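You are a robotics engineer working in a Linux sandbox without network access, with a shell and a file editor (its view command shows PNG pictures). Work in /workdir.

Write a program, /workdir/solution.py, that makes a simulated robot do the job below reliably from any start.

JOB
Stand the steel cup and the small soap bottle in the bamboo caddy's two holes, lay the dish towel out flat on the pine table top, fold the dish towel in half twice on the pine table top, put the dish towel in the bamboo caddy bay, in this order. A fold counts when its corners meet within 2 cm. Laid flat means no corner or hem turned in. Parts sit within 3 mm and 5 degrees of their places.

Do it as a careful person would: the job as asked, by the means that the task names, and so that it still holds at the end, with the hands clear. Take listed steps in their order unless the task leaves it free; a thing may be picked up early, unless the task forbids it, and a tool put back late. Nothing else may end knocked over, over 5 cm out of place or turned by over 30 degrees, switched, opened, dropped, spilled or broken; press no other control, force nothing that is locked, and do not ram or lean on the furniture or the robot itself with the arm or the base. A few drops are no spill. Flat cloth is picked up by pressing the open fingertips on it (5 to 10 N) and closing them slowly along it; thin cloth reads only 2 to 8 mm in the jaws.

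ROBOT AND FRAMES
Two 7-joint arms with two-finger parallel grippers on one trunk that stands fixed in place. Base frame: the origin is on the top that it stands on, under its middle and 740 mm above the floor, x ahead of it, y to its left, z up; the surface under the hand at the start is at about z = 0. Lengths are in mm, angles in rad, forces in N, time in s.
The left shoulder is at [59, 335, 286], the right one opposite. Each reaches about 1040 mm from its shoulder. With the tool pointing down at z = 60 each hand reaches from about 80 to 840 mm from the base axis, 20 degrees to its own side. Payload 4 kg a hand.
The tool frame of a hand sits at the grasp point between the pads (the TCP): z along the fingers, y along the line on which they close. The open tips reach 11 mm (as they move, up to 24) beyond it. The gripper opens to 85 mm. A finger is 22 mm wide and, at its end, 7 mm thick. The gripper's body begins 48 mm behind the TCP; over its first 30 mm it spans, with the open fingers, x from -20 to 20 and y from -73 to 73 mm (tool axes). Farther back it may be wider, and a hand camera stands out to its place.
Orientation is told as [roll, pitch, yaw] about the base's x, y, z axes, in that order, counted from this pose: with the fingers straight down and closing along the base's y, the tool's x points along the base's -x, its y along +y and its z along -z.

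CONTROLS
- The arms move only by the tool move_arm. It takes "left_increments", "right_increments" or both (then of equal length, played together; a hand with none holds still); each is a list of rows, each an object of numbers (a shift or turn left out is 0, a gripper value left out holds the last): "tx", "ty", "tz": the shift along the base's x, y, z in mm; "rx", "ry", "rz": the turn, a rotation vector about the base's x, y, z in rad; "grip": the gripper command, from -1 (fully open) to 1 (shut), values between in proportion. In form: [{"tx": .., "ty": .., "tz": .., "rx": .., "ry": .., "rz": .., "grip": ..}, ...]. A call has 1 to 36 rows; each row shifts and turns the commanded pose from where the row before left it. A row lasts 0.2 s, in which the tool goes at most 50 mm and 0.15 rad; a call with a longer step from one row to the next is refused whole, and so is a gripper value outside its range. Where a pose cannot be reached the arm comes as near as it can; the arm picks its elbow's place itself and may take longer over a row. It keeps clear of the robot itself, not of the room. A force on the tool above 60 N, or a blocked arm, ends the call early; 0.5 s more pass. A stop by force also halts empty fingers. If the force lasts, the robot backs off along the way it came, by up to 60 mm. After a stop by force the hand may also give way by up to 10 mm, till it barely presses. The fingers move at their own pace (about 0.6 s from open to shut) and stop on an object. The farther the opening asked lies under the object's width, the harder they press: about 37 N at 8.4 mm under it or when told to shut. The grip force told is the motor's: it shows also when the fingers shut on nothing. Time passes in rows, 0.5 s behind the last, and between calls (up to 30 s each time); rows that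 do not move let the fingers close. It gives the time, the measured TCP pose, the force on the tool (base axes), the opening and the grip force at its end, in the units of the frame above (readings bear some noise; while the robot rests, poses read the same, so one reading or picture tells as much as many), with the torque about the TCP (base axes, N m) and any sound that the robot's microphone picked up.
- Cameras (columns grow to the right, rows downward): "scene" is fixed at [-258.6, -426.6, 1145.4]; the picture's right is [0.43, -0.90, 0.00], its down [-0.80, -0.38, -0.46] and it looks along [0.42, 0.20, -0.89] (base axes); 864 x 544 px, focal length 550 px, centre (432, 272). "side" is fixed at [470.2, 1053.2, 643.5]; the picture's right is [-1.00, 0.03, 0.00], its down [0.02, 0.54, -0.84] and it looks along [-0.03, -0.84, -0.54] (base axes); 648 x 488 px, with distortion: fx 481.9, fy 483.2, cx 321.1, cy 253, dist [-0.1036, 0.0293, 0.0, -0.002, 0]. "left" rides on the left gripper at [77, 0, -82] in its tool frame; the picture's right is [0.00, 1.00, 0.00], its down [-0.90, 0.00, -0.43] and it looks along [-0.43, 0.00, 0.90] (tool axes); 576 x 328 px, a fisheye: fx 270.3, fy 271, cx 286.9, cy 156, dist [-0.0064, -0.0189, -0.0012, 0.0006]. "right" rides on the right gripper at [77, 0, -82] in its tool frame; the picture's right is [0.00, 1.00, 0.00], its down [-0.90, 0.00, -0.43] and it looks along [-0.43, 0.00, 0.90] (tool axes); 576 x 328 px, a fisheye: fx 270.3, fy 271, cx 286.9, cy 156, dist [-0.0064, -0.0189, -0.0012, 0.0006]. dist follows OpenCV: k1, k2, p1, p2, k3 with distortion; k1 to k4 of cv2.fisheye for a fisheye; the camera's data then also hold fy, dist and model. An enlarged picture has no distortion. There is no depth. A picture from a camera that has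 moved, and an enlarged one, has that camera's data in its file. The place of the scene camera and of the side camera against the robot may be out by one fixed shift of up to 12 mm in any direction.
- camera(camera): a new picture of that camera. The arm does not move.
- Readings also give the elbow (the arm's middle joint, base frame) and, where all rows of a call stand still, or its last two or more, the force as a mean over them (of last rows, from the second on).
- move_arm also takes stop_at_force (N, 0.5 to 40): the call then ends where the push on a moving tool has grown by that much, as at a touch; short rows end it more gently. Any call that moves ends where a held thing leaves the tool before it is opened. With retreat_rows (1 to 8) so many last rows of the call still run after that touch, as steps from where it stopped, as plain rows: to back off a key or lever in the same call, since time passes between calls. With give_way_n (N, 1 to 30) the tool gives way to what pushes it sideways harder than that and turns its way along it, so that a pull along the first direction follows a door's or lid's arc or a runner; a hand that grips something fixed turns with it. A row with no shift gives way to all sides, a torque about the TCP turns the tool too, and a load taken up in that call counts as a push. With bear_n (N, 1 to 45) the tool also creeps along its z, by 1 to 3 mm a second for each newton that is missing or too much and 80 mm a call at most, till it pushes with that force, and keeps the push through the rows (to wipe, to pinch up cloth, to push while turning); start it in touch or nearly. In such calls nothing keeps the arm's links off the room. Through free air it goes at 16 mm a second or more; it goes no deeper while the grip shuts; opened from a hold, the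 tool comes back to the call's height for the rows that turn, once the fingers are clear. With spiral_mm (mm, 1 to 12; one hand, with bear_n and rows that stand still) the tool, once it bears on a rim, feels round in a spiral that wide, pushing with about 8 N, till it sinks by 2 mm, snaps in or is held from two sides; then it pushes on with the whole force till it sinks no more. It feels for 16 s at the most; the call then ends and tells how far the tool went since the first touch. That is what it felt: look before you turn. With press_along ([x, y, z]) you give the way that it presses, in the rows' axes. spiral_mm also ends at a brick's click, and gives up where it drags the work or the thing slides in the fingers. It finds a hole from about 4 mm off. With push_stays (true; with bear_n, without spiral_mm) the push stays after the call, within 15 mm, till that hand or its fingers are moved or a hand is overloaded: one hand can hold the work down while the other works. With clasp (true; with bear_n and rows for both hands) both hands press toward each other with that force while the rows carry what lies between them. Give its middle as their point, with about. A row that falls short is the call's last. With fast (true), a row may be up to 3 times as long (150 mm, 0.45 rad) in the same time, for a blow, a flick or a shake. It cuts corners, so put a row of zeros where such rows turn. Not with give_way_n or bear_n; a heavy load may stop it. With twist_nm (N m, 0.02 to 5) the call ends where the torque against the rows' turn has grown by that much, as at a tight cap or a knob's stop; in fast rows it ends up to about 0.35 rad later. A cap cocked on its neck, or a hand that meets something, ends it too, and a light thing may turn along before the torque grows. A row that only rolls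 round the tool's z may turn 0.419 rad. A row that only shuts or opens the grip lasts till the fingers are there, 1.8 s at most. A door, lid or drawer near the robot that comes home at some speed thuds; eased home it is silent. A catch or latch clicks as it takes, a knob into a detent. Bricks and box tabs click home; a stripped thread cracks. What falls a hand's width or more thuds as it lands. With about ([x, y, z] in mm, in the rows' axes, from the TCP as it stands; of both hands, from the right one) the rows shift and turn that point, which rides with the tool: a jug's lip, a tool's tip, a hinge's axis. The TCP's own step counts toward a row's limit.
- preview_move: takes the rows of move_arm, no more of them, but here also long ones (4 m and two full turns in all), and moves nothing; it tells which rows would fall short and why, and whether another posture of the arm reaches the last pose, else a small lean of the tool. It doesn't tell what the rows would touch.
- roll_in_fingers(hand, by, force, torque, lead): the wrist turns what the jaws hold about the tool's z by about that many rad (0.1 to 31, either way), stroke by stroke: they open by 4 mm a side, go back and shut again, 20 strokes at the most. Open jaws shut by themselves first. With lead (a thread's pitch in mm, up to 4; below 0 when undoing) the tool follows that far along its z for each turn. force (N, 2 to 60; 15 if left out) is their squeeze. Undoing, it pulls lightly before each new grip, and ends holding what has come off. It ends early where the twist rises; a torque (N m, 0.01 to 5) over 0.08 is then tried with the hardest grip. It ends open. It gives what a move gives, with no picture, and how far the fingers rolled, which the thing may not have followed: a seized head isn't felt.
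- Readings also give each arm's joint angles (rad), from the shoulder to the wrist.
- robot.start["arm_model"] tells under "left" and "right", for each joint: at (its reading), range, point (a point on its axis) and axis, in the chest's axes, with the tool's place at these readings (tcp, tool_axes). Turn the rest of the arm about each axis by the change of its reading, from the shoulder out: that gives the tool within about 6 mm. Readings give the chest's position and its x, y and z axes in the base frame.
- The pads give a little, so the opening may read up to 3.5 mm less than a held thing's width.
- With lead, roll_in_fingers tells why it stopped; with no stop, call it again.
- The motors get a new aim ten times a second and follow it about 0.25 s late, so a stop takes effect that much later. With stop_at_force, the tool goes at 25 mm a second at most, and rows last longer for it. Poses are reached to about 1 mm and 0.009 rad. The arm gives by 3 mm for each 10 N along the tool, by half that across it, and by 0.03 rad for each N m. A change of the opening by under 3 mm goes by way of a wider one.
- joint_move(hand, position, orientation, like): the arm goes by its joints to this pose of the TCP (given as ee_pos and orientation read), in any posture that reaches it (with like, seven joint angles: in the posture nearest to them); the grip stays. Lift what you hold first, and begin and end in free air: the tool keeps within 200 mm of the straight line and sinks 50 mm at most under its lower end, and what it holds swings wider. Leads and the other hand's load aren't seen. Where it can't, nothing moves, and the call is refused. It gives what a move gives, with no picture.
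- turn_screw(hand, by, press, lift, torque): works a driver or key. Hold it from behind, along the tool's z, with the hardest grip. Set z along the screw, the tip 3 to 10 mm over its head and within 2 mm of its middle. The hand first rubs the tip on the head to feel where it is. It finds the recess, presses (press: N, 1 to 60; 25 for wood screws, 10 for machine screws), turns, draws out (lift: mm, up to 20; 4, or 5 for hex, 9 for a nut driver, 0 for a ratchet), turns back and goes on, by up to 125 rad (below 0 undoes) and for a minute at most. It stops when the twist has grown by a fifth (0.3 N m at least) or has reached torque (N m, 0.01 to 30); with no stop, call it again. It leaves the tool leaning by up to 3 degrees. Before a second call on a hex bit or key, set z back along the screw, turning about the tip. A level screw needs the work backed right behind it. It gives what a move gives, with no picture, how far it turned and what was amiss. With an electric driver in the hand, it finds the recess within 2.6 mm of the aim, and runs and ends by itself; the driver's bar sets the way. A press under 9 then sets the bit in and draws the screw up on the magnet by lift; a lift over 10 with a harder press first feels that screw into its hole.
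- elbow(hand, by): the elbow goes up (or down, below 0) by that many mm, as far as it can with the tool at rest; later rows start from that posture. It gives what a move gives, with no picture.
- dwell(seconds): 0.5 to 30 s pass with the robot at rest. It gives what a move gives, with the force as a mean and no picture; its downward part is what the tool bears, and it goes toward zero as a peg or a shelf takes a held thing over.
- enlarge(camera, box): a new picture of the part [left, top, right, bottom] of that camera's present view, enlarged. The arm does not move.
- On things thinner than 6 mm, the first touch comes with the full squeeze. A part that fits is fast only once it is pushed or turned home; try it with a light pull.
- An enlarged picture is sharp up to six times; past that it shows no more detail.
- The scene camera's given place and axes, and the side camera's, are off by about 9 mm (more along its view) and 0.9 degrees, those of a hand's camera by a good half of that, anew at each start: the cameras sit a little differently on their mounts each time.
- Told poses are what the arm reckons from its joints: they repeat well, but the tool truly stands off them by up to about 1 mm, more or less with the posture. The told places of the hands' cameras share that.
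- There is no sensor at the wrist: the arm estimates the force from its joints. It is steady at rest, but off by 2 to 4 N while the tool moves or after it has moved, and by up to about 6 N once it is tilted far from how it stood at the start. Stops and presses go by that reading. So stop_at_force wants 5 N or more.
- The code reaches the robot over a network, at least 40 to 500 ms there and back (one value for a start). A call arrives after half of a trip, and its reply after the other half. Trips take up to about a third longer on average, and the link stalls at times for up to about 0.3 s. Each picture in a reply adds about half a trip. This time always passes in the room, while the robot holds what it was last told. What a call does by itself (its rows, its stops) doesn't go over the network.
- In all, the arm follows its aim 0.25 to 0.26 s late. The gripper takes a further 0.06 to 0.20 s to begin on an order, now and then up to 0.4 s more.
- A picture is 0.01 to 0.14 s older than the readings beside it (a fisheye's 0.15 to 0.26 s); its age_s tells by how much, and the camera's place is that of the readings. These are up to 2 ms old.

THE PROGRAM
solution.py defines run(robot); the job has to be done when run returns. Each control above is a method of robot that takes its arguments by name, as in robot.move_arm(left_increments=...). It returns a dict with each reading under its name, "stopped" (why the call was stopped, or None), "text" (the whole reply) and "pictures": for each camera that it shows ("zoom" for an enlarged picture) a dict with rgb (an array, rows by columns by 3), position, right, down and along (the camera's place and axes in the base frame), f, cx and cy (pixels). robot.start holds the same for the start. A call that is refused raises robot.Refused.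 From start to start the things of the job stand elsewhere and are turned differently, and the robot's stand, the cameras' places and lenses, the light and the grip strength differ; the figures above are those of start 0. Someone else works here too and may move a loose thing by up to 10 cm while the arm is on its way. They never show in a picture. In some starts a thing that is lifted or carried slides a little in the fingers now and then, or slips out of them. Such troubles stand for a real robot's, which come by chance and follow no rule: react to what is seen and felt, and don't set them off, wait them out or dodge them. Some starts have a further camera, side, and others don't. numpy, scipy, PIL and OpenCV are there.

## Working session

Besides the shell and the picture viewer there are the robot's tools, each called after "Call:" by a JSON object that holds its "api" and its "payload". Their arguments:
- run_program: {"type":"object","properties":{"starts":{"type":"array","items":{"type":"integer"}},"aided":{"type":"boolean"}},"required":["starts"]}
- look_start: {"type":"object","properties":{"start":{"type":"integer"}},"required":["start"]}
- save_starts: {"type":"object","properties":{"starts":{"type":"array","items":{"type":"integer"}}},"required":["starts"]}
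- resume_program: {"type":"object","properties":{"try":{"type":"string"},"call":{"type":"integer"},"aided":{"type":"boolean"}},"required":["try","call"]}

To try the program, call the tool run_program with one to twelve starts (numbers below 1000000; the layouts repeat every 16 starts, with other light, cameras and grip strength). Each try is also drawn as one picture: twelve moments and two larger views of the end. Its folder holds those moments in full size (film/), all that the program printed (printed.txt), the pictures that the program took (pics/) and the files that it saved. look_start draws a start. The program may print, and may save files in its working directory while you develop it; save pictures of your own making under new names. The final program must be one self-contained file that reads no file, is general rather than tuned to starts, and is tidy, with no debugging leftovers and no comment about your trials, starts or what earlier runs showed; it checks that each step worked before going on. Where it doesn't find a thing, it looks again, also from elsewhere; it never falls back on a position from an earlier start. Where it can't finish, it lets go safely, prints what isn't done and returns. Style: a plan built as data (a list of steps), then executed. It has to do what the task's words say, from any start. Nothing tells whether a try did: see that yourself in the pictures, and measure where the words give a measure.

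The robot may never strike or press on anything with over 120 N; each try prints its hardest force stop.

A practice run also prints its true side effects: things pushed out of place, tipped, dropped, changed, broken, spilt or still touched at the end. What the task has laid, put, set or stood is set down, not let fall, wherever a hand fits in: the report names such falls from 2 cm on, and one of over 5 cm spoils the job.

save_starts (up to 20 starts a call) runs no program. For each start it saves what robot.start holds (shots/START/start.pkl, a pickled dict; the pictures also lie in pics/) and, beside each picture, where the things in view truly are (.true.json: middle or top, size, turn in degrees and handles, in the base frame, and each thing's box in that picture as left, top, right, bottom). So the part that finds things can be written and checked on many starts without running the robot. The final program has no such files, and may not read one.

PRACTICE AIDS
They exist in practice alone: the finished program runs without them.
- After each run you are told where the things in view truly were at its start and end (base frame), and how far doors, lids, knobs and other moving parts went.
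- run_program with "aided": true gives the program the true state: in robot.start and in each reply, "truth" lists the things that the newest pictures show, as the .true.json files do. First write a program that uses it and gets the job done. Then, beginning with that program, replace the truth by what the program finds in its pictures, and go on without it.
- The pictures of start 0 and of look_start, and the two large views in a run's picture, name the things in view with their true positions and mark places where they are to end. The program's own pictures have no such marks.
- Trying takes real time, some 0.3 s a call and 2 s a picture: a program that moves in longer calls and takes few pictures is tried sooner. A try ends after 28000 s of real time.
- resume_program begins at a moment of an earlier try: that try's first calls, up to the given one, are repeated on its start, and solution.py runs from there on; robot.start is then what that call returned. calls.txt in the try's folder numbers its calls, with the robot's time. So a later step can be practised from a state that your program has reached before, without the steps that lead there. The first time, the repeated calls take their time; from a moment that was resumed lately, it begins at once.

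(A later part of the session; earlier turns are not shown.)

```bash
cd /workdir; cat dev/p2_view.py dev/p4_cloth.py dev/p5_eyes.py
```

```text
# ---------------------------------------------------------------- cameras

CAMERA_PLACE = np.array([76.8, 0.0, -81.6])
CAMERA_TILT = 0.4455
CAMERA_AXES = np.array([[0, 1, 0], [-np.cos(CAMERA_TILT), 0, -np.sin(CAMERA_TILT)],
                        [-np.sin(CAMERA_TILT), 0, np.cos(CAMERA_TILT)]])


class View:
    """A picture and its camera; `offset` is the camera's shift and turn on its mount."""

    def __init__(self, picture, offset=None, gap=None):
        self.rgb = np.asarray(picture["rgb"], np.float32)
        self.focal = np.array([picture["f"], picture.get("fy", picture["f"])])
        self.centre = np.array([picture["cx"], picture["cy"]]) - 0.5
        self.model, self.lens = picture.get("model"), picture.get("dist")
        axes = np.array([picture["right"], picture["down"], picture["along"]], float)
        self.told = np.array(picture["position"], float), Rotation.from_matrix(axes).as_matrix()
        self.gap = gap
        self.mount(np.zeros(6) if offset is None else offset)

    def mount(self, offset):
        position, axes = self.told
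        self.position, self.axes = position + offset[:3] @ axes, turn(offset[3:]) @ axes

    def from_tool(self, points):
        position, axes = self.told
        return position + (points - CAMERA_PLACE) @ CAMERA_AXES.T @ axes

    def pixels(self, points):
        local = (points - self.position) @ self.axes.T
        flat = local[..., :2] / np.maximum(local[..., 2:], 1e-3)
        radius = np.maximum(np.linalg.norm(flat, axis=-1, keepdims=True), 1e-9)
        if self.model == "fisheye":
            angle = np.minimum(np.arctan(radius), 1.3)
            flat = flat / radius * angle * np.polyval([*self.lens[::-1], 1], angle ** 2)
            flat = np.where(angle < 1.02, flat, 9.0)
        elif self.model == "radial":
            flat = flat * np.polyval([self.lens[1], self.lens[0], 1], np.minimum(radius, 1.2) ** 2)
        return self.centre + self.focal * flat

    def rays(self, pixels):
        flat = (np.asarray(pixels, float) - self.centre) / self.focal
        if self.model == "fisheye":
            radius = np.maximum(np.linalg.norm(flat, axis=-1, keepdims=True), 1e-9)
            angle = radius
            for _ in range(5):
                angle = radius / np.polyval([*self.lens[::-1], 1], angle ** 2)
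            flat = flat / radius * np.tan(np.minimum(angle, 1.4))
        return unit(np.concatenate([flat, np.ones_like(flat[..., :1])], axis=-1) @ self.axes)

    def on_level(self, pixels, z):
        rays = self.rays(pixels)
        return self.position + rays * (z - self.position[2]) / np.minimum(rays[..., 2:], -1e-3)

    def at_height(self, xy, seen_at, z):
        """Where a point that was taken to be at the height `seen_at` lies if it is at z."""
        share = (self.position[2] - z) / (self.position[2] - seen_at)
        return self.position[:2] + (xy - self.position[:2]) * share

    def free(self):
        """The pixels that the camera's own hand does not hide."""
        mask = np.ones(self.rgb.shape[:2], np.uint8)
        if self.gap is not None:
            half = self.gap / 2
            tip = tip_reach(self.gap)
            for side in (-1, 1):
                finger = [[x * width, side * (half + y), tip + z] for x in (-1, 1) for width, y, z in
                          ((7, -1, 1), (9.5, 8, 0.5), (12, -1, -6), (12, 9, -5), (12, 16, -18), (12, -1, -42))]
                linkage = [[x, side * y, z] for x in (-22, 18) for y, z in
                           ((half + 1, tip - 36), (half + 30, tip - 34), (75, -60), (6, -75), (75, -80))]
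                body = [[x, side * y, z] for x in (-38, 20) for y in (0, 32) for z in (-46, -90)]
                for part in (finger, linkage, body):
                    corners = np.clip(self.pixels(self.from_tool(np.array(part, float))), -3000, 3000)
                    cv2.fillConvexPoly(mask, cv2.convexHull(corners.astype(np.int32)), 0)
        return mask.astype(np.float32)

    def read(self, image, points):
        """The image's values at points of the room; zero outside of it."""
        return read_pixels(image, self.pixels(points))


def read_pixels(image, pixels):
    flat = pixels.reshape(-1, 2).astype(np.float32)
    padded = np.pad(flat, ((0, -len(flat) % 1024), (0, 0))).reshape(-1, 1024, 2)
    values = cv2.remap(image, padded, None, cv2.INTER_LINEAR)
    return values.reshape(-1, *image.shape[2:])[:len(flat)].reshape(pixels.shape[:-1] + image.shape[2:])


class Grid:
    """A map of the table; rows run along x and columns along y."""

    def __init__(self, low, high, step):
        self.low, self.step = np.array(low, float), step
        self.xy = np.stack(np.meshgrid(*[np.arange(a, b, step) for a, b in zip(low, high)], indexing="ij"), axis=-1)

    def level(self, z):
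        return np.concatenate([self.xy, np.full_like(self.xy[..., :1], z)], axis=-1)

    def read(self, image, xy):
        return read_pixels(image, ((xy - self.low) / self.step)[..., ::-1])

    def place(self, index):
        return self.low + np.array(index, float) * self.step

    def peak(self, score):
        index = np.unravel_index(np.argmax(score), score.shape)
        return self.place(index), float(score[index])


def blur(image, sigma):
    return cv2.GaussianBlur(image, (0, 0), sigma)


def ramp(values, low, high):
    return np.clip((values - low) / (high - low), 0, 1).astype(np.float32)


def tints(rgb, sigma=0.8):
    """Per pixel: how yellow and how strong its colour is beside the wood's (0 and 1), and its brightness."""
    logs = np.log(blur(rgb, sigma) + 5)
    green_red, green_blue = logs[..., 1] - logs[..., 0], logs[..., 1] - logs[..., 2]
    wood = (green_red < -0.25) & (green_blue > 0.3) & (green_blue < 0.9) & (logs[..., 0] > 4.3)
    if wood.mean() < 0.02:
        usual = -0.38, 0.55, 4.7
    else:
        usual = np.median(green_red[wood]), np.median(green_blue[wood]), np.median(logs[..., 1][wood])
    return (green_red - usual[0] + 0.62 * (green_blue - usual[1]),
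            (green_blue - green_red) / (usual[1] - usual[0]), np.exp(logs[..., 1] - usual[2]))


def line_points(a, b, count):
    """Points of an edge, and its direction at each."""
    a, b = np.array(a, float), np.array(b, float)
    return np.linspace(a, b, count), np.tile(unit(b - a), (count, 1))


def ring_points(middle, radius, z, count=40):
    around = toward(np.linspace(0, 2 * np.pi, count, endpoint=False)).T
    return np.c_[middle + radius * around, np.full(count, z)], np.c_[-around[:, 1], around[:, 0], np.zeros(count)]


def join(edges):
    return tuple(np.concatenate(part) for part in zip(*edges))


def edge_normals(view, points, tangents):
    pixels = view.pixels(points)
    along = unit(view.pixels(points + 0.5 * tangents) - pixels)
    return pixels, np.stack([-along[..., 1], along[..., 0]], axis=-1)


def fit_edges(view, image, model, start, spreads, reaches, least_step, free=None):
    """Fits a model's edges to steps in an image that fall toward the right of each edge as pictured.

    Gives the model's figures and the share of its edge points that met such a step.
    """
    figures, share = np.array(start, float), 0.0
    for reach in reaches:
        pixels, normals = edge_normals(view, *model(figures))
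        offsets = np.arange(-reach - 1, reach + 1.01, 0.25)
        places = pixels[:, None] + normals[:, None] * offsets[:, None]
        profile = read_pixels(image, places)
        steps = profile[:, :-8] - profile[:, 8:]
        best = np.argmax(steps * (1 - 0.3 * np.abs(offsets[4:-4]) / reach), axis=1)
        window = np.abs(np.arange(steps.shape[1]) - best[:, None]) <= 4
        top = steps[np.arange(len(best)), best]
        weights = np.maximum(steps - 0.6 * top[:, None], 0) * window + 1e-9
        found = pixels + normals * ((weights @ offsets[4:-4]) / weights.sum(axis=1))[:, None]
        visible = read_pixels(np.ones_like(image) if free is None else free, places).min(axis=1) > 0.99
        good = visible & (top > least_step)
        if good.sum() < 8:
            return figures, 0.0

        def misses(trial):
            off = ((view.pixels(model(trial)[0]) - found) * normals).sum(axis=1)
            return np.r_[off[good], (trial - start) / spreads]

        figures = least_squares(misses, figures, loss="cauchy", f_scale=max(0.5, reach / 5), x_scale=spreads).x
        share = (np.abs(misses(figures)[:good.sum()]) < 1).sum() / max(visible.sum(), len(visible) / 2)
    return figures, share


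def pad_outline(gap):
    """The edges of both open finger pads that stand out against the table, in the tool's frame."""
    edges = []
    for side in (-1, 1):
        inner, outer = side * (gap / 2 + 0.3), side * (gap / 2 + 7.5)
        for a, b, count in (([11, outer, -4], [11, outer, 5], 8),
                            ([9.2, outer - side, 10], [9.2, inner + 2 * side, 10], 10),
                            ([5, inner, 11], [-5, inner, 11], 12),
                            ([-11, inner, 3], [-11, inner, -23], 24)):
            edges.append(line_points(*((a, b) if side < 0 else (b, a)), count))
    return join(edges)


def mount_offset(view):
    """How a hand's camera sits on its mount, from where the open fingers show; None if they do not."""
    image = np.log(np.maximum(blur(2 * view.rgb[..., 0] - view.rgb[..., 2], 0.7), 0) + 60)
    points, tangents = pad_outline(view.gap)
    points, tangents = view.from_tool(points), view.from_tool(points + tangents) - view.from_tool(points)
    view.mount(np.zeros(6))
    shifts = np.array(list(product(np.arange(-15, 15.1, 1.0), repeat=3)))
    scores = []
    for part in np.array_split(shifts, 16):
        pixels, normals = edge_normals(view, points - (part @ view.axes)[:, None], tangents)
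        contrast = read_pixels(image, pixels - 2 * normals) - read_pixels(image, pixels + 2 * normals)
        scores.append(np.minimum(contrast, 0.6).mean(axis=1))

    def model(figures):
        view.mount(np.r_[figures[:3], 0, 0, figures[3]])
        return points, tangents

    start = np.r_[shifts[np.argmax(np.concatenate(scores))], 0]
    figures, share = fit_edges(view, image, model, start, np.array([8, 8, 8, 0.01]), (4, 2, 1.5), 0.12)
    return np.r_[figures[:3], 0, 0, figures[3]] if share > 0.7 else None
# ---------------------------------------------------------------- seeing the towel

TOWEL_LENGTH, TOWEL_WIDTH = 400.0, 280.0
STRIPE_INSETS, STRIPE_HALF = (21.0, 34.0), 7.0


@dataclass
class Corner:
    """A corner of the towel; `long` and `short` run along its hems, `inset` is its hem's first stripe."""
    p: np.ndarray
    long: np.ndarray
    short: np.ndarray
    inset: float
    score: float


class Cloth:
    """The towel as seen from above: maps of where it is, and of its white stripes."""

    def __init__(self, views, room, z=2.0):
        self.grid = grid = Grid((60, room.right), (room.back + 12, room.right + 1260), 1.5)
        cover, white, core, weight = np.zeros((4,) + grid.xy.shape[:2], np.float32)
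        for view in views:
            yellow, strength, _ = tints(view.rgb)
            free = view.read(cv2.erode(view.free(), np.ones((5, 5)), borderValue=0), grid.level(z))
            free = (free > 0.99) * np.maximum(-unit(grid.level(z) - view.position)[..., 2], 0) ** 4
            free = (free / np.maximum(view.position[2], 50) ** 2).astype(np.float32)
            pale = ramp(strength, 0.75, 0.45)
            yellow = yellow + 0.15 * ramp(blur(view.rgb[..., 1], 0.8), 215, 240)
            cover += free * view.read(ramp(yellow - 0.02 - 0.16 * ramp(strength, 0.3, 1.1), -0.04, 0.08), grid.level(z))
            white += free * view.read(pale, grid.level(z))
            core += free * view.read(ramp(yellow, 0.25, 0.35) * (1 - pale), grid.level(z))
            weight += free
        self.seen = (weight > 0).astype(np.float32)
        cover, white, core = (layer / np.maximum(weight, 1e-12) for layer in (cover, white, core))
        core = ndimage.binary_opening(core > 0.5, np.ones((3, 3)))
        near = cv2.distanceTransform((~core).astype(np.uint8), cv2.DIST_L2, 3) * grid.step < 18
        labels, count = ndimage.label(ndimage.binary_opening((cover > 0.5) & near, np.ones((3, 3))))
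        sizes = np.bincount(labels[core], minlength=count + 1)[1:]
        self.mask = ndimage.binary_fill_holes(labels == 1 + np.argmax(sizes)) if count else labels > 0
        self.area = self.mask.sum() * grid.step ** 2
        self.cover = np.where(ndimage.binary_erosion(self.mask, iterations=2), 1,
                              cover * ndimage.binary_dilation(self.mask, iterations=2)).astype(np.float32)
        self.white = white * self.cover

    def middle(self):
        return self.grid.xy[self.mask].mean(axis=0)

    def outline(self):
        contour = max(cv2.findContours(self.mask.astype(np.uint8), cv2.RETR_EXTERNAL, cv2.CHAIN_APPROX_NONE)[0], key=len)
        return self.grid.place(contour[:, 0, ::-1])

    def cut_off(self):
        """The points of the outline beyond which nothing was seen."""
        outline = self.outline()
        inside = outline[:, 0] < self.grid.xy[-1, 0, 0] - 20
        return outline[inside & (self.grid.read(cv2.erode(self.seen, np.ones((7, 7))), outline) < 0.5)]

    def tip_near(self, place, inward):
        """The outermost point of the outline at about this place, or None."""
        if self.area < 500:
            return None
        outline = self.outline()
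        outline = outline[np.linalg.norm(outline - place, axis=1) < 25]
        tip = outline[np.argmin(outline @ inward)] if len(outline) else None
        return tip if tip is not None and dist(tip, place) < 15 else None

    def likeness(self, places, angles, side, inset):
        """How much the towel looks like a corner at these places, with its long hem at these angles."""
        def patch(image, us, vs):
            u, v = np.array(list(product(us, vs)), float).T
            long = toward(angles).T[:, None]
            short = side * long[..., ::-1] * [-1, 1]
            return self.grid.read(image, places[:, None] + u[:, None] * long + v[:, None] * short).mean(axis=1)

        bare, yellow = self.seen * (1 - self.cover), self.cover - self.white
        run, rise = np.arange(3, 28, 4), np.arange(3, inset + 10, 4)
        parts = [patch(bare, run, (-3, -6)), patch(bare, (-3, -6), rise),
                 patch(yellow, run, (2.5, 5)), patch(self.cover, (2.5, 5), rise),
                 patch(yellow, run[:5], (inset - STRIPE_HALF - 3, inset - STRIPE_HALF - 7)),
                 patch(self.white, run[:4], inset + np.array([-4, 0, 4])),
                 0.6 + 0.4 * patch(yellow, run[:4], inset + STRIPE_HALF + np.array([4, 8]))]
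        return np.prod(parts, axis=0)

    def corners(self, least=0.25):
        """The corners that lie open to view, the plainest first."""
        outline = self.outline()[::2]
        crowd = self.grid.read(cv2.filter2D(self.cover, -1, disc(12, self.grid.step)), outline)
        tips = outline[(crowd < 0.42) & (crowd <= ndimage.minimum_filter1d(crowd, 5, mode="wrap"))]
        found = []
        for tip in tips:
            trials = np.array(list(product(*(tip[:, None] + [-3, 0, 3]), np.arange(0, 2 * np.pi, 0.1))))
            scores = {kind: self.likeness(trials[:, :2], trials[:, 2], *kind)
                      for kind in product((-1, 1), STRIPE_INSETS)}
            side, inset = max(scores, key=lambda kind: scores[kind].max())
            best = trials[np.argmax(scores[side, inset])]
            trials = best + np.array(list(product(*[np.arange(-3, 3.1, 1)] * 2, np.arange(-0.16, 0.17, 0.04))))
            score = self.likeness(trials[:, :2], trials[:, 2], side, inset)
            if score.max() > least:
                *p, angle = np.average(trials, axis=0, weights=score ** 8)
                found.append(Corner(np.array(p), toward(angle), side * across(toward(angle)), inset, float(score.max())))
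        corners = []
        for corner in sorted(found, key=lambda c: -c.score):
            if all(dist(corner.p, other.p) > 15 for other in corners):
                corners.append(corner)
        return corners

    def grain(self):
        """The direction in which the stripes mostly run."""
        inside = ndimage.binary_erosion(self.mask, iterations=4)
        along_x, along_y = (slope[inside] for slope in np.gradient(blur(self.white, 1.5)))
        return across(toward(np.angle(((along_x + 1j * along_y) ** 2).sum()) / 2))

    def tips(self):
        """The four outermost tips, in pairs that share a long side; true corners where these show."""
        outline, long, corners = self.outline(), self.grain(), self.corners(0.15)
        sides = []
        for short in (across(long), -across(long)):
            sides.append([])
            for along in (long, -long):
                tip = outline[np.argmin(outline @ (along + short))]
                true = [c for c in corners if dist(c.p, tip) < 10 + 50 * c.score and c.long @ along > 0.5]
                sides[-1].append(true[0] if true else Corner(tip, along, short, 0.0, 0.0))
        return sides
# ---------------------------------------------------------------- looking

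HEADINGS = (0.0, 0.5, -0.5, 1.0, -1.0, 1.5, -1.5, 2.0, -2.0)


class Eyes:
    """Takes pictures with the hands' cameras."""

    def __init__(self, body):
        self.body = body
        self.offsets = {hand: [] for hand in HANDS}
        height, width = body.robot.start["pictures"]["left"]["rgb"].shape[:2]
        self.box = [(width - height) // 2, 0, (width + height) // 2, height]

    def picture(self, hand):
        body, offsets = self.body, self.offsets[hand]
        view = View(body.robot.enlarge(camera=hand, box=self.box)["pictures"]["zoom"], gap=body.gap(hand))
        if len(offsets) < 3 and view.gap > FULL_GAP - 2:
            offset = mount_offset(view)
            if offset is not None:
                offsets.append(offset)
        view.mount(self.offset(hand))
        return view

    def first_views(self):
        """The hands' wide pictures from the start."""
        for hand in HANDS:
            self.picture(hand)
        return [View(self.body.robot.start["pictures"][hand], self.offset(hand), self.body.gap(hand)) for hand in HANDS]

    def offset(self, hand):
        return np.median(self.offsets[hand], axis=0) if self.offsets[hand] else np.zeros(6)

    def look_round(self, hand, spot, height):
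        """A picture from above, taken from the side that leaves the arm most at ease."""
        shoulder = self.body.chains[hand].points[1, :2]
        headings = sorted(np.arange(-np.pi, np.pi, np.pi / 8),
                          key=lambda h: abs(dist(spot - (0.3 * height + 170) * toward(h), shoulder) - 430))
        return self.look(hand, spot, height, headings[:8])

    def look(self, hand, spot, height, headings=HEADINGS):
        """A picture from above, with the spot in the middle of what the fingers leave free."""
        def poses():
            for tilt, z in ((0.0, height), (-0.25, height), (0.25, height), (0.0, 0.8 * height)):
                for heading in headings:
                    R = grip_frame(heading, CAMERA_TILT + tilt)
                    camera = at(spot - z * np.tan(0.29 + tilt) * toward(heading), z)
                    yield Pose(camera - R @ CAMERA_PLACE, R, FULL_GAP)

        if not self.body.go_to_any(hand, poses()):
            raise Trouble(f"the {hand} hand cannot look at {np.round(spot)}")
        return self.picture(hand)


SEARCH_SPOTS = ((-330, 230), (-600, 130), (-120, 170), (-480, 330), (-330, 520), (-680, 260), (-330, 90))


class Site:
    """What is known of the room, the caddy and the vessels; SEARCH_SPOTS count from the room's corner."""

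    def __init__(self, body, eyes):
        self.body, self.eyes = body, eyes
        self.caddy, self.empty, self.views = None, [CUP, BOTTLE], []
        self.places, self.lost_near = {}, {}

    def survey(self):
        """Finds the walls, then the caddy and the vessels."""
        body = self.body
        if not self.views:
            self.views = [(view, 4) for view in self.eyes.first_views()]
        self.views.append((View(body.robot.camera(camera="scene")["pictures"]["scene"]), 0.4))
        walls = find_walls(self.views)
        if None in walls:
            raise Trouble("the walls behind the table do not show")
        body.room = Room(walls[0] - 12, walls[1] + 15)
        for hand, chain in body.chains.items():
            body.room.put(hand + " pillar", chain.points[1], chain.points[1, 2] + 55, rounding=50)
        views = self.search(lambda: self.caddy and len(self.places) == 2)
        walls = find_walls(self.views + [(view, 8) for view in views])
        body.room.back, body.room.right = walls[0] - 8, walls[1] + 8
        self.inspect_caddy()

    def search(self, found, near=()):
        """Looks from place after place for the caddy and for the vessels that are missing, till `found()`."""
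        room, views = self.body.room, []
        for spot in [*near, *(np.add(spot, (room.back, room.right)) for spot in SEARCH_SPOTS)]:
            try:
                views.append(self.eyes.look_round("right", spot, 360))
            except Trouble:
                continue
            for vessel in self.empty:
                place = None if vessel in self.places else find_vessel(views[-1], vessel, room)
                if place is not None:
                    self.note_vessel(vessel, place)
            if not self.caddy:
                self.note_caddy(find_caddy(views))
            if found():
                return views
        missing = [vessel.name for vessel in self.empty if vessel not in self.places] + ["caddy"] * (not self.caddy)
        raise Trouble("not found: " + ", ".join(missing))

    def note_vessel(self, vessel, place, foot=0.0):
        if place is None:
            self.lost_near[vessel] = self.places.pop(vessel)
        else:
            self.places[vessel] = place
            self.body.room.put(vessel.name, place, foot + vessel.height, rounding=vessel.radius)

    def note_caddy(self, caddy):
        if caddy:
            self.caddy = caddy
            self.body.room.put("caddy", caddy.middle, CADDY_TOP, CADDY_HALF, toward(caddy.yaw))
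            for vessel in {CUP, BOTTLE} - set(self.empty):
                self.note_vessel(vessel, caddy.place(vessel.hole), CADDY_FLOOR)

    def locate(self, vessel):
        if vessel not in self.places:
            self.search(lambda: vessel in self.places, [self.lost_near[vessel]])
            self.inspect_caddy()
        return self.places[vessel]

    def confirm_in_hole(self, vessel):
        """Looks whether a vessel stands in its hole."""
        self.empty.remove(vessel)
        self.note_caddy(self.caddy)
        try:
            view, hole = self.inspect_caddy(), self.caddy.place(vessel.hole)
            seen = fit_vessel(view, vessel, hole, 9, CADDY_FLOOR)
            note("confirm", vessel.name, seen is not None and seen - hole)
            if seen is None or dist(seen, hole) > 6:
                raise Trouble(f"the {vessel.name} is not in its hole")
        except Trouble:
            self.empty.append(vessel)
            self.note_vessel(vessel, None)
            raise

    def inspect_caddy(self):
        """Takes the caddy's exact place afresh; gives the picture that shows it."""
        for local, height in (((-110, 0), 280), ((-40, 0), 380), ((-100, 0), 330), ((40, 0), 400)):
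            view = self.eyes.look_round("right", self.caddy.place(local), height)
            caddy = fit_caddy(view, self.caddy, self.empty)
            if not caddy:
                self.note_caddy(find_caddy([view], None if len(self.empty) == 2 else self.caddy.yaw))
                caddy = fit_caddy(view, self.caddy, self.empty)
            if caddy:
                self.note_caddy(caddy)
                return view
        raise Trouble("the caddy's edges do not show")
```

```bash
cd /workdir; cat dev/p7_towel.py dev/devlib.py dev/xlib.py
```

```text
# ---------------------------------------------------------------- handling the towel

BITE, CORNER_INSET, RISE = 42.0, 14.0, 70.0


def tips_at(xy, z, R, gap=0.0):
    """The pose that has the fingertips over a point, with their lowest edge at the height z."""
    tilt = 8 * abs(R[2, 0]) + (gap / 2 + 5) * abs(R[2, 1])
    return Pose(at(xy, z + tilt) - tip_reach(gap) * R[:, 2], R, gap)


@dataclass(frozen=True)
class Bite:
    """How far inside a hem the inner finger comes down, how wide the fingers stand, and how hard they press."""
    depth: float = 42.0
    gap: float = 48.0
    press: float = 7.0
    tilt: float = 0.0
    rows: int = 8


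@dataclass
class Pinch:
    """A hold across a hem."""
    hand: str
    hem: np.ndarray
    inward: np.ndarray
    heading: float
    lean: float
    bite: Bite

    def frame(self):
        return tipped(grip_frame(self.heading, self.lean), self.inward, self.bite.tilt)

    def middle(self):
        return self.hem + (self.bite.depth - self.bite.gap / 2) * self.inward

    def approach(self):
        down = tips_at(self.middle(), 0, self.frame(), self.bite.gap)
        return [down.shifted(-95 * down.R[:, 2], FULL_GAP), down.shifted(16 * UP, down.gap), down]

    def lifted(self, z):
        return tips_at(self.middle(), z, self.frame())


def pinches(hand, hem, inward, bite=Bite()):
    """The ways of pinching a hem at a point, the squarest first."""
    for skew, lean in ((0, 0), (0, 0.25), (0, -0.25), (0, 0.5), (0, -0.5), (0.35, 0.3), (-0.35, 0.3),
                       (0.35, -0.3), (-0.35, -0.3), (0.35, 0.55), (-0.35, 0.55)):
        angle = bearing(inward) + skew
        for heading in sorted(wrap(angle + np.array([-0.5, 0.5]) * np.pi), key=lambda h: abs(h - 0.3 * SIDES[hand])):
            yield Pinch(hand, hem, toward(angle), heading, lean, bite)


def with_rise(poses):
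    return [*poses, poses[-1].shifted(RISE * UP, FULL_GAP)]


def corner_pinches(hand, corner):
    return pinches(hand, corner.p + (CORNER_INSET if corner.score else 22.0) * corner.long, corner.short)


class Towel:
    """Spreads, folds and stows the towel."""

    def __init__(self, body, eyes, caddy, spot):
        self.body, self.eyes, self.caddy, self.spot = body, eyes, caddy, spot
        beside_caddy = caddy.place(CADDY_HALF * [[1, 1], [1, -1], [-1, 1], [-1, -1]])[:, 1].max()
        self.middle_y = max(beside_caddy + TOWEL_LENGTH / 2 + 60, 0.0)
        self.near_x = min(body.room.back - TOWEL_WIDTH - 100, 310.0)

    # ---- looking

    def park(self, hand):
        """Takes a hand out of the way, to its own side."""
        body, here = self.body, self.body.pose(hand)
        if SIDES[hand] * (here.p[1] - self.middle_y) > 290 and here.p[2] > 150:
            return
        headings = sorted(HEADINGS, key=lambda h: abs(wrap(h - bearing(here.R[:, 0]))))
        if not body.go_to_any(hand, (Pose(np.array([x, self.middle_y + SIDES[hand] * y, 180.0]),
                                          tipped(grip_frame(heading), AHEAD, 0.2), FULL_GAP)
                                     for heading, y, x in product(headings, (310, 360), (460, 400, 520)))):
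            raise Trouble(f"the {hand} hand finds no place to wait")

    def survey(self, height=410.0):
        """Looks at the towel from above, from more places if it does not show whole."""
        spot, views = self.spot, []
        self.park("right")
        for _ in range(4):
            views.append(self.eyes.look("left", spot, height))
            cloth = Cloth(views, self.body.room)
            if cloth.area < 3000:
                raise Trouble("the towel is not in sight")
            hidden = cloth.cut_off()
            if len(hidden) < 4:
                break
            spot = hidden[np.argmax(np.linalg.norm(hidden - spot, axis=1))]
            spot = spot + 90 * unit(cloth.middle() - spot)
        self.spot = cloth.middle()
        return cloth

    # ---- holding

    def holds(self, hand):
        return 0.7 < self.body.gap(hand) < 25

    def tips(self, hand):
        here = self.body.pose(hand)
        return here.p + tip_reach(self.body.gap(hand)) * here.R[:, 2]

    def close_on(self, pinch):
        """Presses the open fingertips down and closes them slowly."""
        body, hand = self.body, pinch.hand
        _, above, down = pinch.approach()
        body.move({hand: [above]}, stride=30)
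        if not body.move({hand: [down.shifted(-8 * UP)]}, stride=5, stop_at_force=6):
            raise Trouble("the fingertips met no table")
        rows = [{"grip": grip_for(gap)} for gap in np.linspace(down.gap - 4, 0, pinch.bite.rows)] 
        body.play({hand: rows}, bear_n=pinch.bite.press, press_along=[0, 0, -1])
        note("pinch", hand, pinch.lean, body.gap(hand), body.state[hand + "_finger_force"])
        if not self.holds(hand):
            raise Trouble(f"the {hand} hand's pinch caught nothing")

    def plan(self, hand, ways):
        """Of the ways (pinch, poses after it, ...), the first with room for the arm; None if there is none."""
        plan = self.body.choose(hand, ((way[0].approach(), with_rise(way[1]), way) for way in ways), enough=12)
        return plan and plan[2]

    def take(self, pinch, later, *_):
        """Pinches a hem, after a close look at whether it still lies there."""
        self.body.reach(pinch.hand, pinch.approach(), with_rise(later))
        close = Cloth([self.eyes.picture(pinch.hand)], self.body.room)
        if close.area > 500:
            outline = close.outline() - pinch.hem
            outline = outline[(np.abs(outline @ across(pinch.inward)) < 6) & (np.abs(outline @ pinch.inward) < 18)]
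        if close.area <= 500 or not len(outline):
            raise Trouble("the towel has moved")
        pinch.hem = pinch.hem + np.median(outline @ pinch.inward) * pinch.inward
        self.close_on(pinch)

    def release(self, hands, gap=70.0):
        """Opens the fingers where they are and rises."""
        body = self.body
        body.play({hand: [{"grip": grip_for(g)} for g in np.linspace(0, gap, 5)[1:]] for hand in hands})
        body.move({hand: [body.pose(hand).shifted(30 * UP), body.pose(hand).shifted(RISE * UP, FULL_GAP)]
                   for hand in hands}, stride=25)

    def let_go(self):
        """Sets down whatever the hands still hold, and lifts them clear."""
        body = self.body
        holding = [hand for hand in HANDS if self.holds(hand)]
        if any(self.tips(hand)[2] > 30 for hand in holding):
            def lowered(hand, x, upright):
                R = body.pose(hand).R
                y = self.tips(hand)[1] if x is None or len(holding) > 1 else self.middle_y + SIDES[hand] * 150
                return [tips_at((x or self.tips(hand)[0], y), 8, levelled(R) if upright else R)]

            self.first_possible({hand: lowered(hand, x, upright) for hand in holding}
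                                for x in (self.near_x + 80, self.near_x + 170, None) for upright in (True, False))
        for hand in HANDS:
            if body.gap(hand) < FULL_GAP - 5 or body.pose(hand).p[2] < 80:
                body.set_gap([hand], 45)
                here = body.pose(hand)
                body.move({hand: [here.at_height(max(here.p[2], 120), FULL_GAP)]})

    def first_possible(self, choices, rising=False, **options):
        """Makes the first of these moves that nothing speaks against."""
        objection = None
        for paths in choices:
            objection = self.body.objection(self.body.lay_out(
                {hand: with_rise(path) if rising else path for hand, path in paths.items()}))
            if not objection:
                return self.body.move(paths, **{"stride": 25, **options})
        raise Trouble(objection)

    # ---- spreading

    def pull(self, cloth):
        """Draws one side of the towel far across the table, which opens a heap."""
        body, middle = self.body, cloth.middle()
        hand = "right" if middle[1] > self.middle_y + 60 else "left"
        goal = np.array([self.near_x + 160, self.middle_y + (-200 if hand == "right" else 380)])
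        way, outline = unit(goal - middle), cloth.outline()
        lead = (outline @ way).max()
        choices = [(c.p @ way - lead + 150 * c.score - 40, corner_pinches(hand, c)) for c in cloth.corners(0.5)]
        for angle in (0, 0.4, -0.4, 0.8, -0.8):
            outward = toward(bearing(way) + angle)
            tip = outline[np.argmax(outline @ outward)]
            choices.append((tip @ way - lead, pinches(hand, tip, -outward)))

        def plans():
            for _, ways in sorted(choices, key=lambda choice: -choice[0]):
                for pinch in ways:
                    frame = grip_frame(pinch.heading + wrap(bearing(-way) - bearing(pinch.inward)) / 2)
                    between = (pinch.middle() + goal) / 2
                    yield pinch, [pinch.lifted(40), tips_at(between, 90, frame),
                                  tips_at(goal - 40 * way, 40, frame), tips_at(goal, 8, frame)]

        self.park(other_hand(hand))
        plan = self.plan(hand, plans())
        if plan is None:
            raise Trouble("no side of the towel is in reach")
        self.take(*plan)
        body.move({hand: plan[1]}, stride=25)
        self.release([hand])
        self.spot = goal - 200 * way

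    def laying(self, hand, heading, half, lean=1.05, end_lean=0.0):
        """Poses that hang the towel before the wall and draw it toward the robot onto the table."""
        y, frame = self.middle_y + SIDES[hand] * half, grip_frame(heading)
        end = self.near_x + BITE
        far, top = min(end + TOWEL_WIDTH + 80, self.body.room.back - 32), TOWEL_WIDTH + 15
        marks = ((far - 30, top + 10, lean), (far, top - 10, lean), (end + 50, 25, end_lean + 0.2), (end, 8, end_lean))
        return [tips_at((x, y), z, tipped(frame, AHEAD, angle)) for x, z, angle in marks]

    def plan_lay(self, hand, corner):
        """A pinch at a corner, the poses after it and the heading at which to hold the hem; None if out of reach."""
        def plans():
            for pinch in corner_pinches(hand, corner):
                heading = -SIDES[hand] * np.pi / 2 * np.sign(toward(pinch.heading) @ corner.long)
                for end_lean in (0.0, -0.3):
                    yield pinch, [pinch.lifted(50), *self.laying(hand, heading, 190, end_lean=end_lean)], heading

        return self.plan(hand, plans())

    def lay(self, pair):
        """Takes two tips of a long side, draws the hem between them taut and lays the towel down.

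        False if they are out of reach.
        """
        body, pair = self.body, dict(zip(HANDS, sorted(pair, key=lambda corner: -corner.p[1])))
        self.park("left")
        plans = {hand: self.plan_lay(hand, pair[hand]) for hand in HANDS}
        if not all(plans.values()):
            return False
        for hand in HANDS:
            self.take(*plans[hand])
        body.move({hand: plans[hand][1][:1] for hand in HANDS}, stride=25)

        def both(half, marks, **shape):
            return {hand: self.laying(hand, plans[hand][2], half, **shape)[marks] for hand in HANDS}

        half = min(dist(*map(self.tips, HANDS)) / 2 - 15, 170)
        self.first_possible((both(half, slice(1), lean=lean) for lean in (1.05, 0.85, 1.2)), stride=35)
        body.move({hand: [body.pose(hand).shifted([0, SIDES[hand] * (191 - half), 0])] for hand in HANDS},
                  stride=4, stop_at_force=5.5)
        half = (self.tips("left")[1] - self.tips("right")[1]) / 2
        note("taut", round(2 * half))
        self.watch("hang")
        if not all(self.holds(hand) for hand in HANDS):
            raise Trouble("a corner slipped out")
        self.first_possible((both(half - 3, slice(1, None), lean=lean, end_lean=end)
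                             for end in (0.0, -0.15, -0.3) for lean in (1.05, 0.85, 1.2)), rising=True, stride=20)
        self.release(HANDS)
        self.spot = np.array([self.near_x + TOWEL_WIDTH / 2, self.middle_y])
        return True

    def watch(self, tag):
        pass

    def spread_once(self, cloth):
        """One try at getting the towel flatter."""
        if cloth.area > 0.55 * TOWEL_LENGTH * TOWEL_WIDTH:
            sides = cloth.tips()
            note("tips", [[(np.round(c.p).astype(int).tolist(), int(c.inset), round(c.score, 2)) for c in s] for s in sides])
            for a, b in sorted(sides, key=lambda side: -sum(c.score for c in side)):
                if abs(a.p[1] - b.p[1]) > 150 and self.lay((a, b)):
                    return
        note("pull", round(cloth.area / TOWEL_LENGTH / TOWEL_WIDTH, 2))
        self.pull(cloth)

    # ---- folding

    def folding(self, pinch, goal, height, end_lean):
        """Poses that carry a pinched hem over to the place `goal`."""
        way = unit(goal - pinch.hem)
        end, frame = goal - pinch.bite.depth * way, grip_frame(pinch.heading + wrap(bearing(way) - bearing(pinch.inward)))
        half = dist(goal, pinch.hem) / 2
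        top = 0.88 * (half - pinch.bite.depth)
        marks = ((pinch.middle() + 12 * way, 18, 0), (goal - half * way, top, 0.5), (end - 25 * way, height + 22, 1), (end, height, 1))
        return [tips_at(xy, z, tipped(frame, -way, share * end_lean)) for xy, z, share in marks]


def levelled(R):
    """The upright frame nearest to this one."""
    axis = np.cross(R[:, 2], -UP)
    return turn(unit(axis) * np.arccos(np.clip(-R[2, 2], -1, 1))) @ R
import pickle, time
SQ=[124,0,452,328]
class Dev:
    """wraps robot: keeps truth and logs"""
    def __init__(s,robot):
        s.r=robot; s.start=robot.start; s.Refused=robot.Refused; s.th={}; s.shots=[]; s.log=[]; s.tag=''; s.t=0; s.last=robot.start
        s.note(robot.start)
    def note(s,res):
        for t in res.get('truth') or []: s.th[t['name']]=t
    def __getattr__(s,name):
        f=getattr(s.r,name)
        def g(**kw):
            res=f(**kw); s.note(res)
            if 'time_s' in res: s.t=res['time_s']; s.last=res
            s.log.append(dict(name=name,kw=kw,tag=s.tag,state={a:b for a,b in res.items() if a not in('pictures','arm_model')}))
            if name in('camera','enlarge'):
                for k,p in res['pictures'].items():
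                    q=dict(p); q['rgb']=cv2.imencode('.png',np.ascontiguousarray(p['rgb']))[1]
                    s.shots.append(dict(tag=s.tag,cam=kw['camera'],kind=name,pic=q,truth=res.get('truth'),t=s.t,
                        state={a:b for a,b in s.last.items() if a not in('pictures','text','truth','arm_model')}))
            return res
        return g
    def save(s):
        pickle.dump(s.shots,open('shots.pkl','wb')); pickle.dump(s.log,open('log.pkl','wb'))
def say(b,tag,hands=HANDS):
    r=b.state
    print(tag,'t',r['time_s'],(r['stopped'] or '')[:60],*[f"| {h[0]} {r[h+'_ee_pos']} F{r[h+'_wrist_force']} g{r[h+'_finger_gap']} q{np.round(r[h+'_joint angles'],1).tolist()}" for h in hands],flush=True)

def note(*a):
    with open('notes.txt','a') as f: print(*a,file=f)
class X:
    def __init__(s,robot):
        s.d=d=Dev(robot); s.b=b=Body(d)
        if 'pine table top' not in d.th or 'bamboo caddy' not in d.th or 'dish towel' not in d.th: d.camera(camera='scene'); d.shots.clear()
        s.T=T=np.array(d.th['pine table top']['top']); b.room=Room(T[0]+390,T[1]-610)
        s.C=T[:2]+[60,-320]; b.room.put('caddy',s.C,40,(168,103)); s.Y=max(T[1]+30,0); s.off={}
    def W(s): return s.d.th['dish towel']
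    def own(s): return np.array(s.W()['own_corners'])
    def show(s,tag):
        w=s.W(); c=s.own(); note(tag,int(s.d.t),'|'.join(' '.join(map(str,p)) for p in c.astype(int)),'o',w['lies_open'],'top',int(w['top_z']),'s',*np.linalg.norm(c-np.roll(c,-1,0),axis=1).round().astype(int).tolist())
    def look(s,h,xy,z,tag,headings=(0,0.5,-0.5,1,-1,1.5,-1.5),quiet=False):
        plans=[([Pose(at(xy,z)-grip_frame(hd,l)@[77,0,-82],grip_frame(hd,l),85)],()) for l in (0.44,0.2) for hd in headings]
        p=s.b.choose(h,plans)
        if p is None: raise Trouble('no look')
        s.b.reach(h,p[0]); s.b.move({h:p[0]},rest=1); s.d.tag=tag
        v=View(s.d.enlarge(camera=h,box=SQ)['pictures']['zoom'],gap=s.b.gap(h))
        if s.off.get(h) is None: s.off[h]=mount_offset(v)
        v.mount(s.off[h] if s.off[h] is not None else np.zeros(6))
        if not quiet: s.show(tag)
        return v
    def snap(s,tag,p=None,cam='scene',r=110):
        d=s.d; d.tag=tag
        if cam=='scene':
            pic=dict(rgb=np.zeros((2,2,3)),f=550,cx=432,cy=272,position=[-258.6,-426.6,1145.4],right=[.43,-.9,0],down=[-.8,-.38,-.46],along=[.42,.2,-.89])
            u=View(pic).pixels(np.array(s.W()['centre'] if p is None else p,float))
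            u=np.clip(u,[r,r],[864-r,544-r]); d.enlarge(camera='scene',box=[int(u[0]-r),int(u[1]-r),int(u[0]+r),int(u[1]+r)])
        else: d.camera(camera=cam)
        s.show(tag)
    def pinch_plans(s,h,p,headings,later,gap=40,leans=(0,0.25,-0.25,0.5)):
        for lean in leans:
            for hd in headings:
                R=grip_frame(hd,lean); tip=R@[-np.sign(lean)*8,0,23]
                for lt in later(hd):
                    yield ([Pose(at(p,80)-tip,R,gap),Pose(at(p,0)-tip,R)],[Pose(at(p,60)-tip,R,0)]+lt,hd,lean)
    def pinch(s,h,plan,gap=40,force=7,say=True):
        b=s.b; path,later=plan[:2]; b.reach(h,path,later); low=path[1]
        b.move({h:[low.shifted([0,0,16])]}); b.move({h:[low.shifted([0,0,-8])]},stride=5,stop_at_force=6)
        b.play({h:[{'grip':grip_for(x)} for x in np.linspace(gap-4,0,8)]+[{'grip':1}]*2},bear_n=force,press_along=[0,0,-1])
        if say: print('pinch',h,np.round(plan[2:],2).tolist(),b.pose(h).p.tolist(),'gap',b.gap(h),flush=True)

def towel_of(x):
    b=x.b; d=x.d
    if 'rgb' not in d.start.get('pictures',{}).get('left',{}): d.start=dict(d.start,pictures={'left':{'rgb':np.zeros((328,576,3))}})
    return Towel(b,Eyes(b),Caddy(x.C,0.),np.array(x.W()['centre'][:2]))
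def true_corner(x,i,j):
    c=x.own()[:,:2]; u=unit(c[j]-c[i]); n=across(u); n=n*np.sign(n@(c.mean(0)-c[i])); return Corner(c[i],u,n,0,1.)
def blind(t):
    b=t.body; t.take=lambda p,later,*_:(b.reach(p.hand,p.approach(),with_rise(later)),t.close_on(p))
def closeup(x,h,P,tag,heads,elev=1.0,far=170,half=45):
    """camera looks at P from the elevation elev, travelling along one of the headings"""
    b=x.b; P=np.array(P,float)
    def poses():
        for hd in heads:
            ray=at(toward(hd)*np.cos(elev),-np.sin(elev)); R=grip_frame(hd,CAMERA_TILT-0.25+np.pi/2-elev)
            yield Pose(P-far*ray-R@CAMERA_PLACE,R,85)
    if not b.go_to_any(h,poses()): note('no closeup',tag); return
    po=b.pose(h); loc=CAMERA_AXES@(po.R.T@(P-po.p)-CAMERA_PLACE); u=np.array([287,156])+270*loc[:2]/loc[2]; r=270*half/far
    x.d.tag=tag; x.d.enlarge(camera=h,box=[int(u[0]-r),max(int(u[1]-r),0),int(u[0]+r),max(int(u[1]-r),0)+int(2*r)]); x.show(tag); x.d.tag='w'
def side(x,P,tag,half=50,cam='side'):
    d=x.d
    if cam not in x.off: d.tag='cam'; x.off[cam]=View(d.camera(camera=cam)['pictures'][cam]); d.shots.pop()
    v=x.off[cam]; P=np.array(P() if callable(P) else P,float); u=v.pixels(P); r=v.focal[0]*half/dist(P,v.position)
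    d.tag=tag; d.enlarge(camera=cam,box=[int(u[0]-r),int(u[1]-r),int(u[0]-r)+int(2*r),int(u[1]-r)+int(2*r)]); x.show(tag); d.tag='w'
def press_plan(t,h,P,heading,gap=0.,moves=()):
    def ps():
        for lean in (0,0.25,0.5,-0.25):
            for hd in sorted(wrap(heading+np.array([0,np.pi])),key=abs):
                dn=tips_at(P,0,grip_frame(hd,lean),gap); yield [dn.shifted(90*UP,gap),dn],[dn.shifted(at(m,0)) for m in moves]
    pl=t.body.choose(h,ps(),10)
    if pl is None: raise Trouble('no press plan')
    t.body.reach(h,*pl); return pl[0][1]
def touch(b,h,dn):
    b.move({h:[dn.shifted(16*UP,dn.gap)]},stride=30); b.move({h:[dn.shifted(-8*UP)]},stride=5,stop_at_force=6)
def drag(b,h,moves,force,step=6,spin=0):
    rows=[{'tx':0}]*2
    for m in moves:
        n=max(int(np.linalg.norm(m[:2])/step),int(abs(m[2])/.12) if len(m)>2 else 0,1); rows+=[{'tx':m[0]/n,'ty':m[1]/n,'rz':(m[2] if len(m)>2 else 0)/n}]*n
    return b.play({h:rows},bear_n=force,press_along=[0,0,-1])
def far_near(x):
    c=x.own()[:,:2]; far,near=((1,2),(0,3)) if c[1,0]+c[2,0]>c[0,0]+c[3,0] else ((0,3),(1,2))
    if c[far[0],1]<c[far[1],1]: far,near=far[::-1],near[::-1]
    return far,near
def xlay(x,t,idx,end_lean,z,bite=Bite(),inset=14):
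    """lay toward the robot holding the corners idx (left,right); ends holding"""
    b=x.b; t.park('left'); plans={}
    for h,(i,j) in zip(HANDS,(idx,idx[::-1])):
        k=true_corner(x,i,j)
        def ps():
            for p in pinches(h,k.p+inset*k.long,k.short,bite):
                hd=-SIDES[h]*np.pi/2*np.sign(toward(p.heading)@k.long); yield p,[p.lifted(50),*t.laying(h,hd,205-inset,end_lean=end_lean)],hd
        plans[h]=t.plan(h,ps())
        if plans[h] is None: raise Trouble('no lay plan')
    for h in HANDS: t.take(*plans[h])
    b.move({h:plans[h][1][:1] for h in HANDS},stride=25)
    half=min(dist(*map(t.tips,HANDS))/2-10,195-inset)
    b.move({h:t.laying(h,plans[h][2],half)[:1] for h in HANDS},stride=35)
    b.move({h:[b.pose(h).shifted([0,SIDES[h]*(210-inset-half),0])] for h in HANDS},stride=4,stop_at_force=5.5)
    half=(t.tips('left')[1]-t.tips('right')[1])/2; note('taut',round(2*half))
    paths={h:t.laying(h,plans[h][2],half-3,end_lean=end_lean)[1:] for h in HANDS}
    for p in paths.values(): p[-1]=p[-1].shifted((z-8)*UP)
    b.move(paths,stride=20,rest=1)
def hand_pics(x,tag,box=(187,40,387,240)):
    x.d.tag=tag
    for h in HANDS: x.d.enlarge(camera=h,box=list(box))
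    x.show(tag); x.d.tag='w'
```

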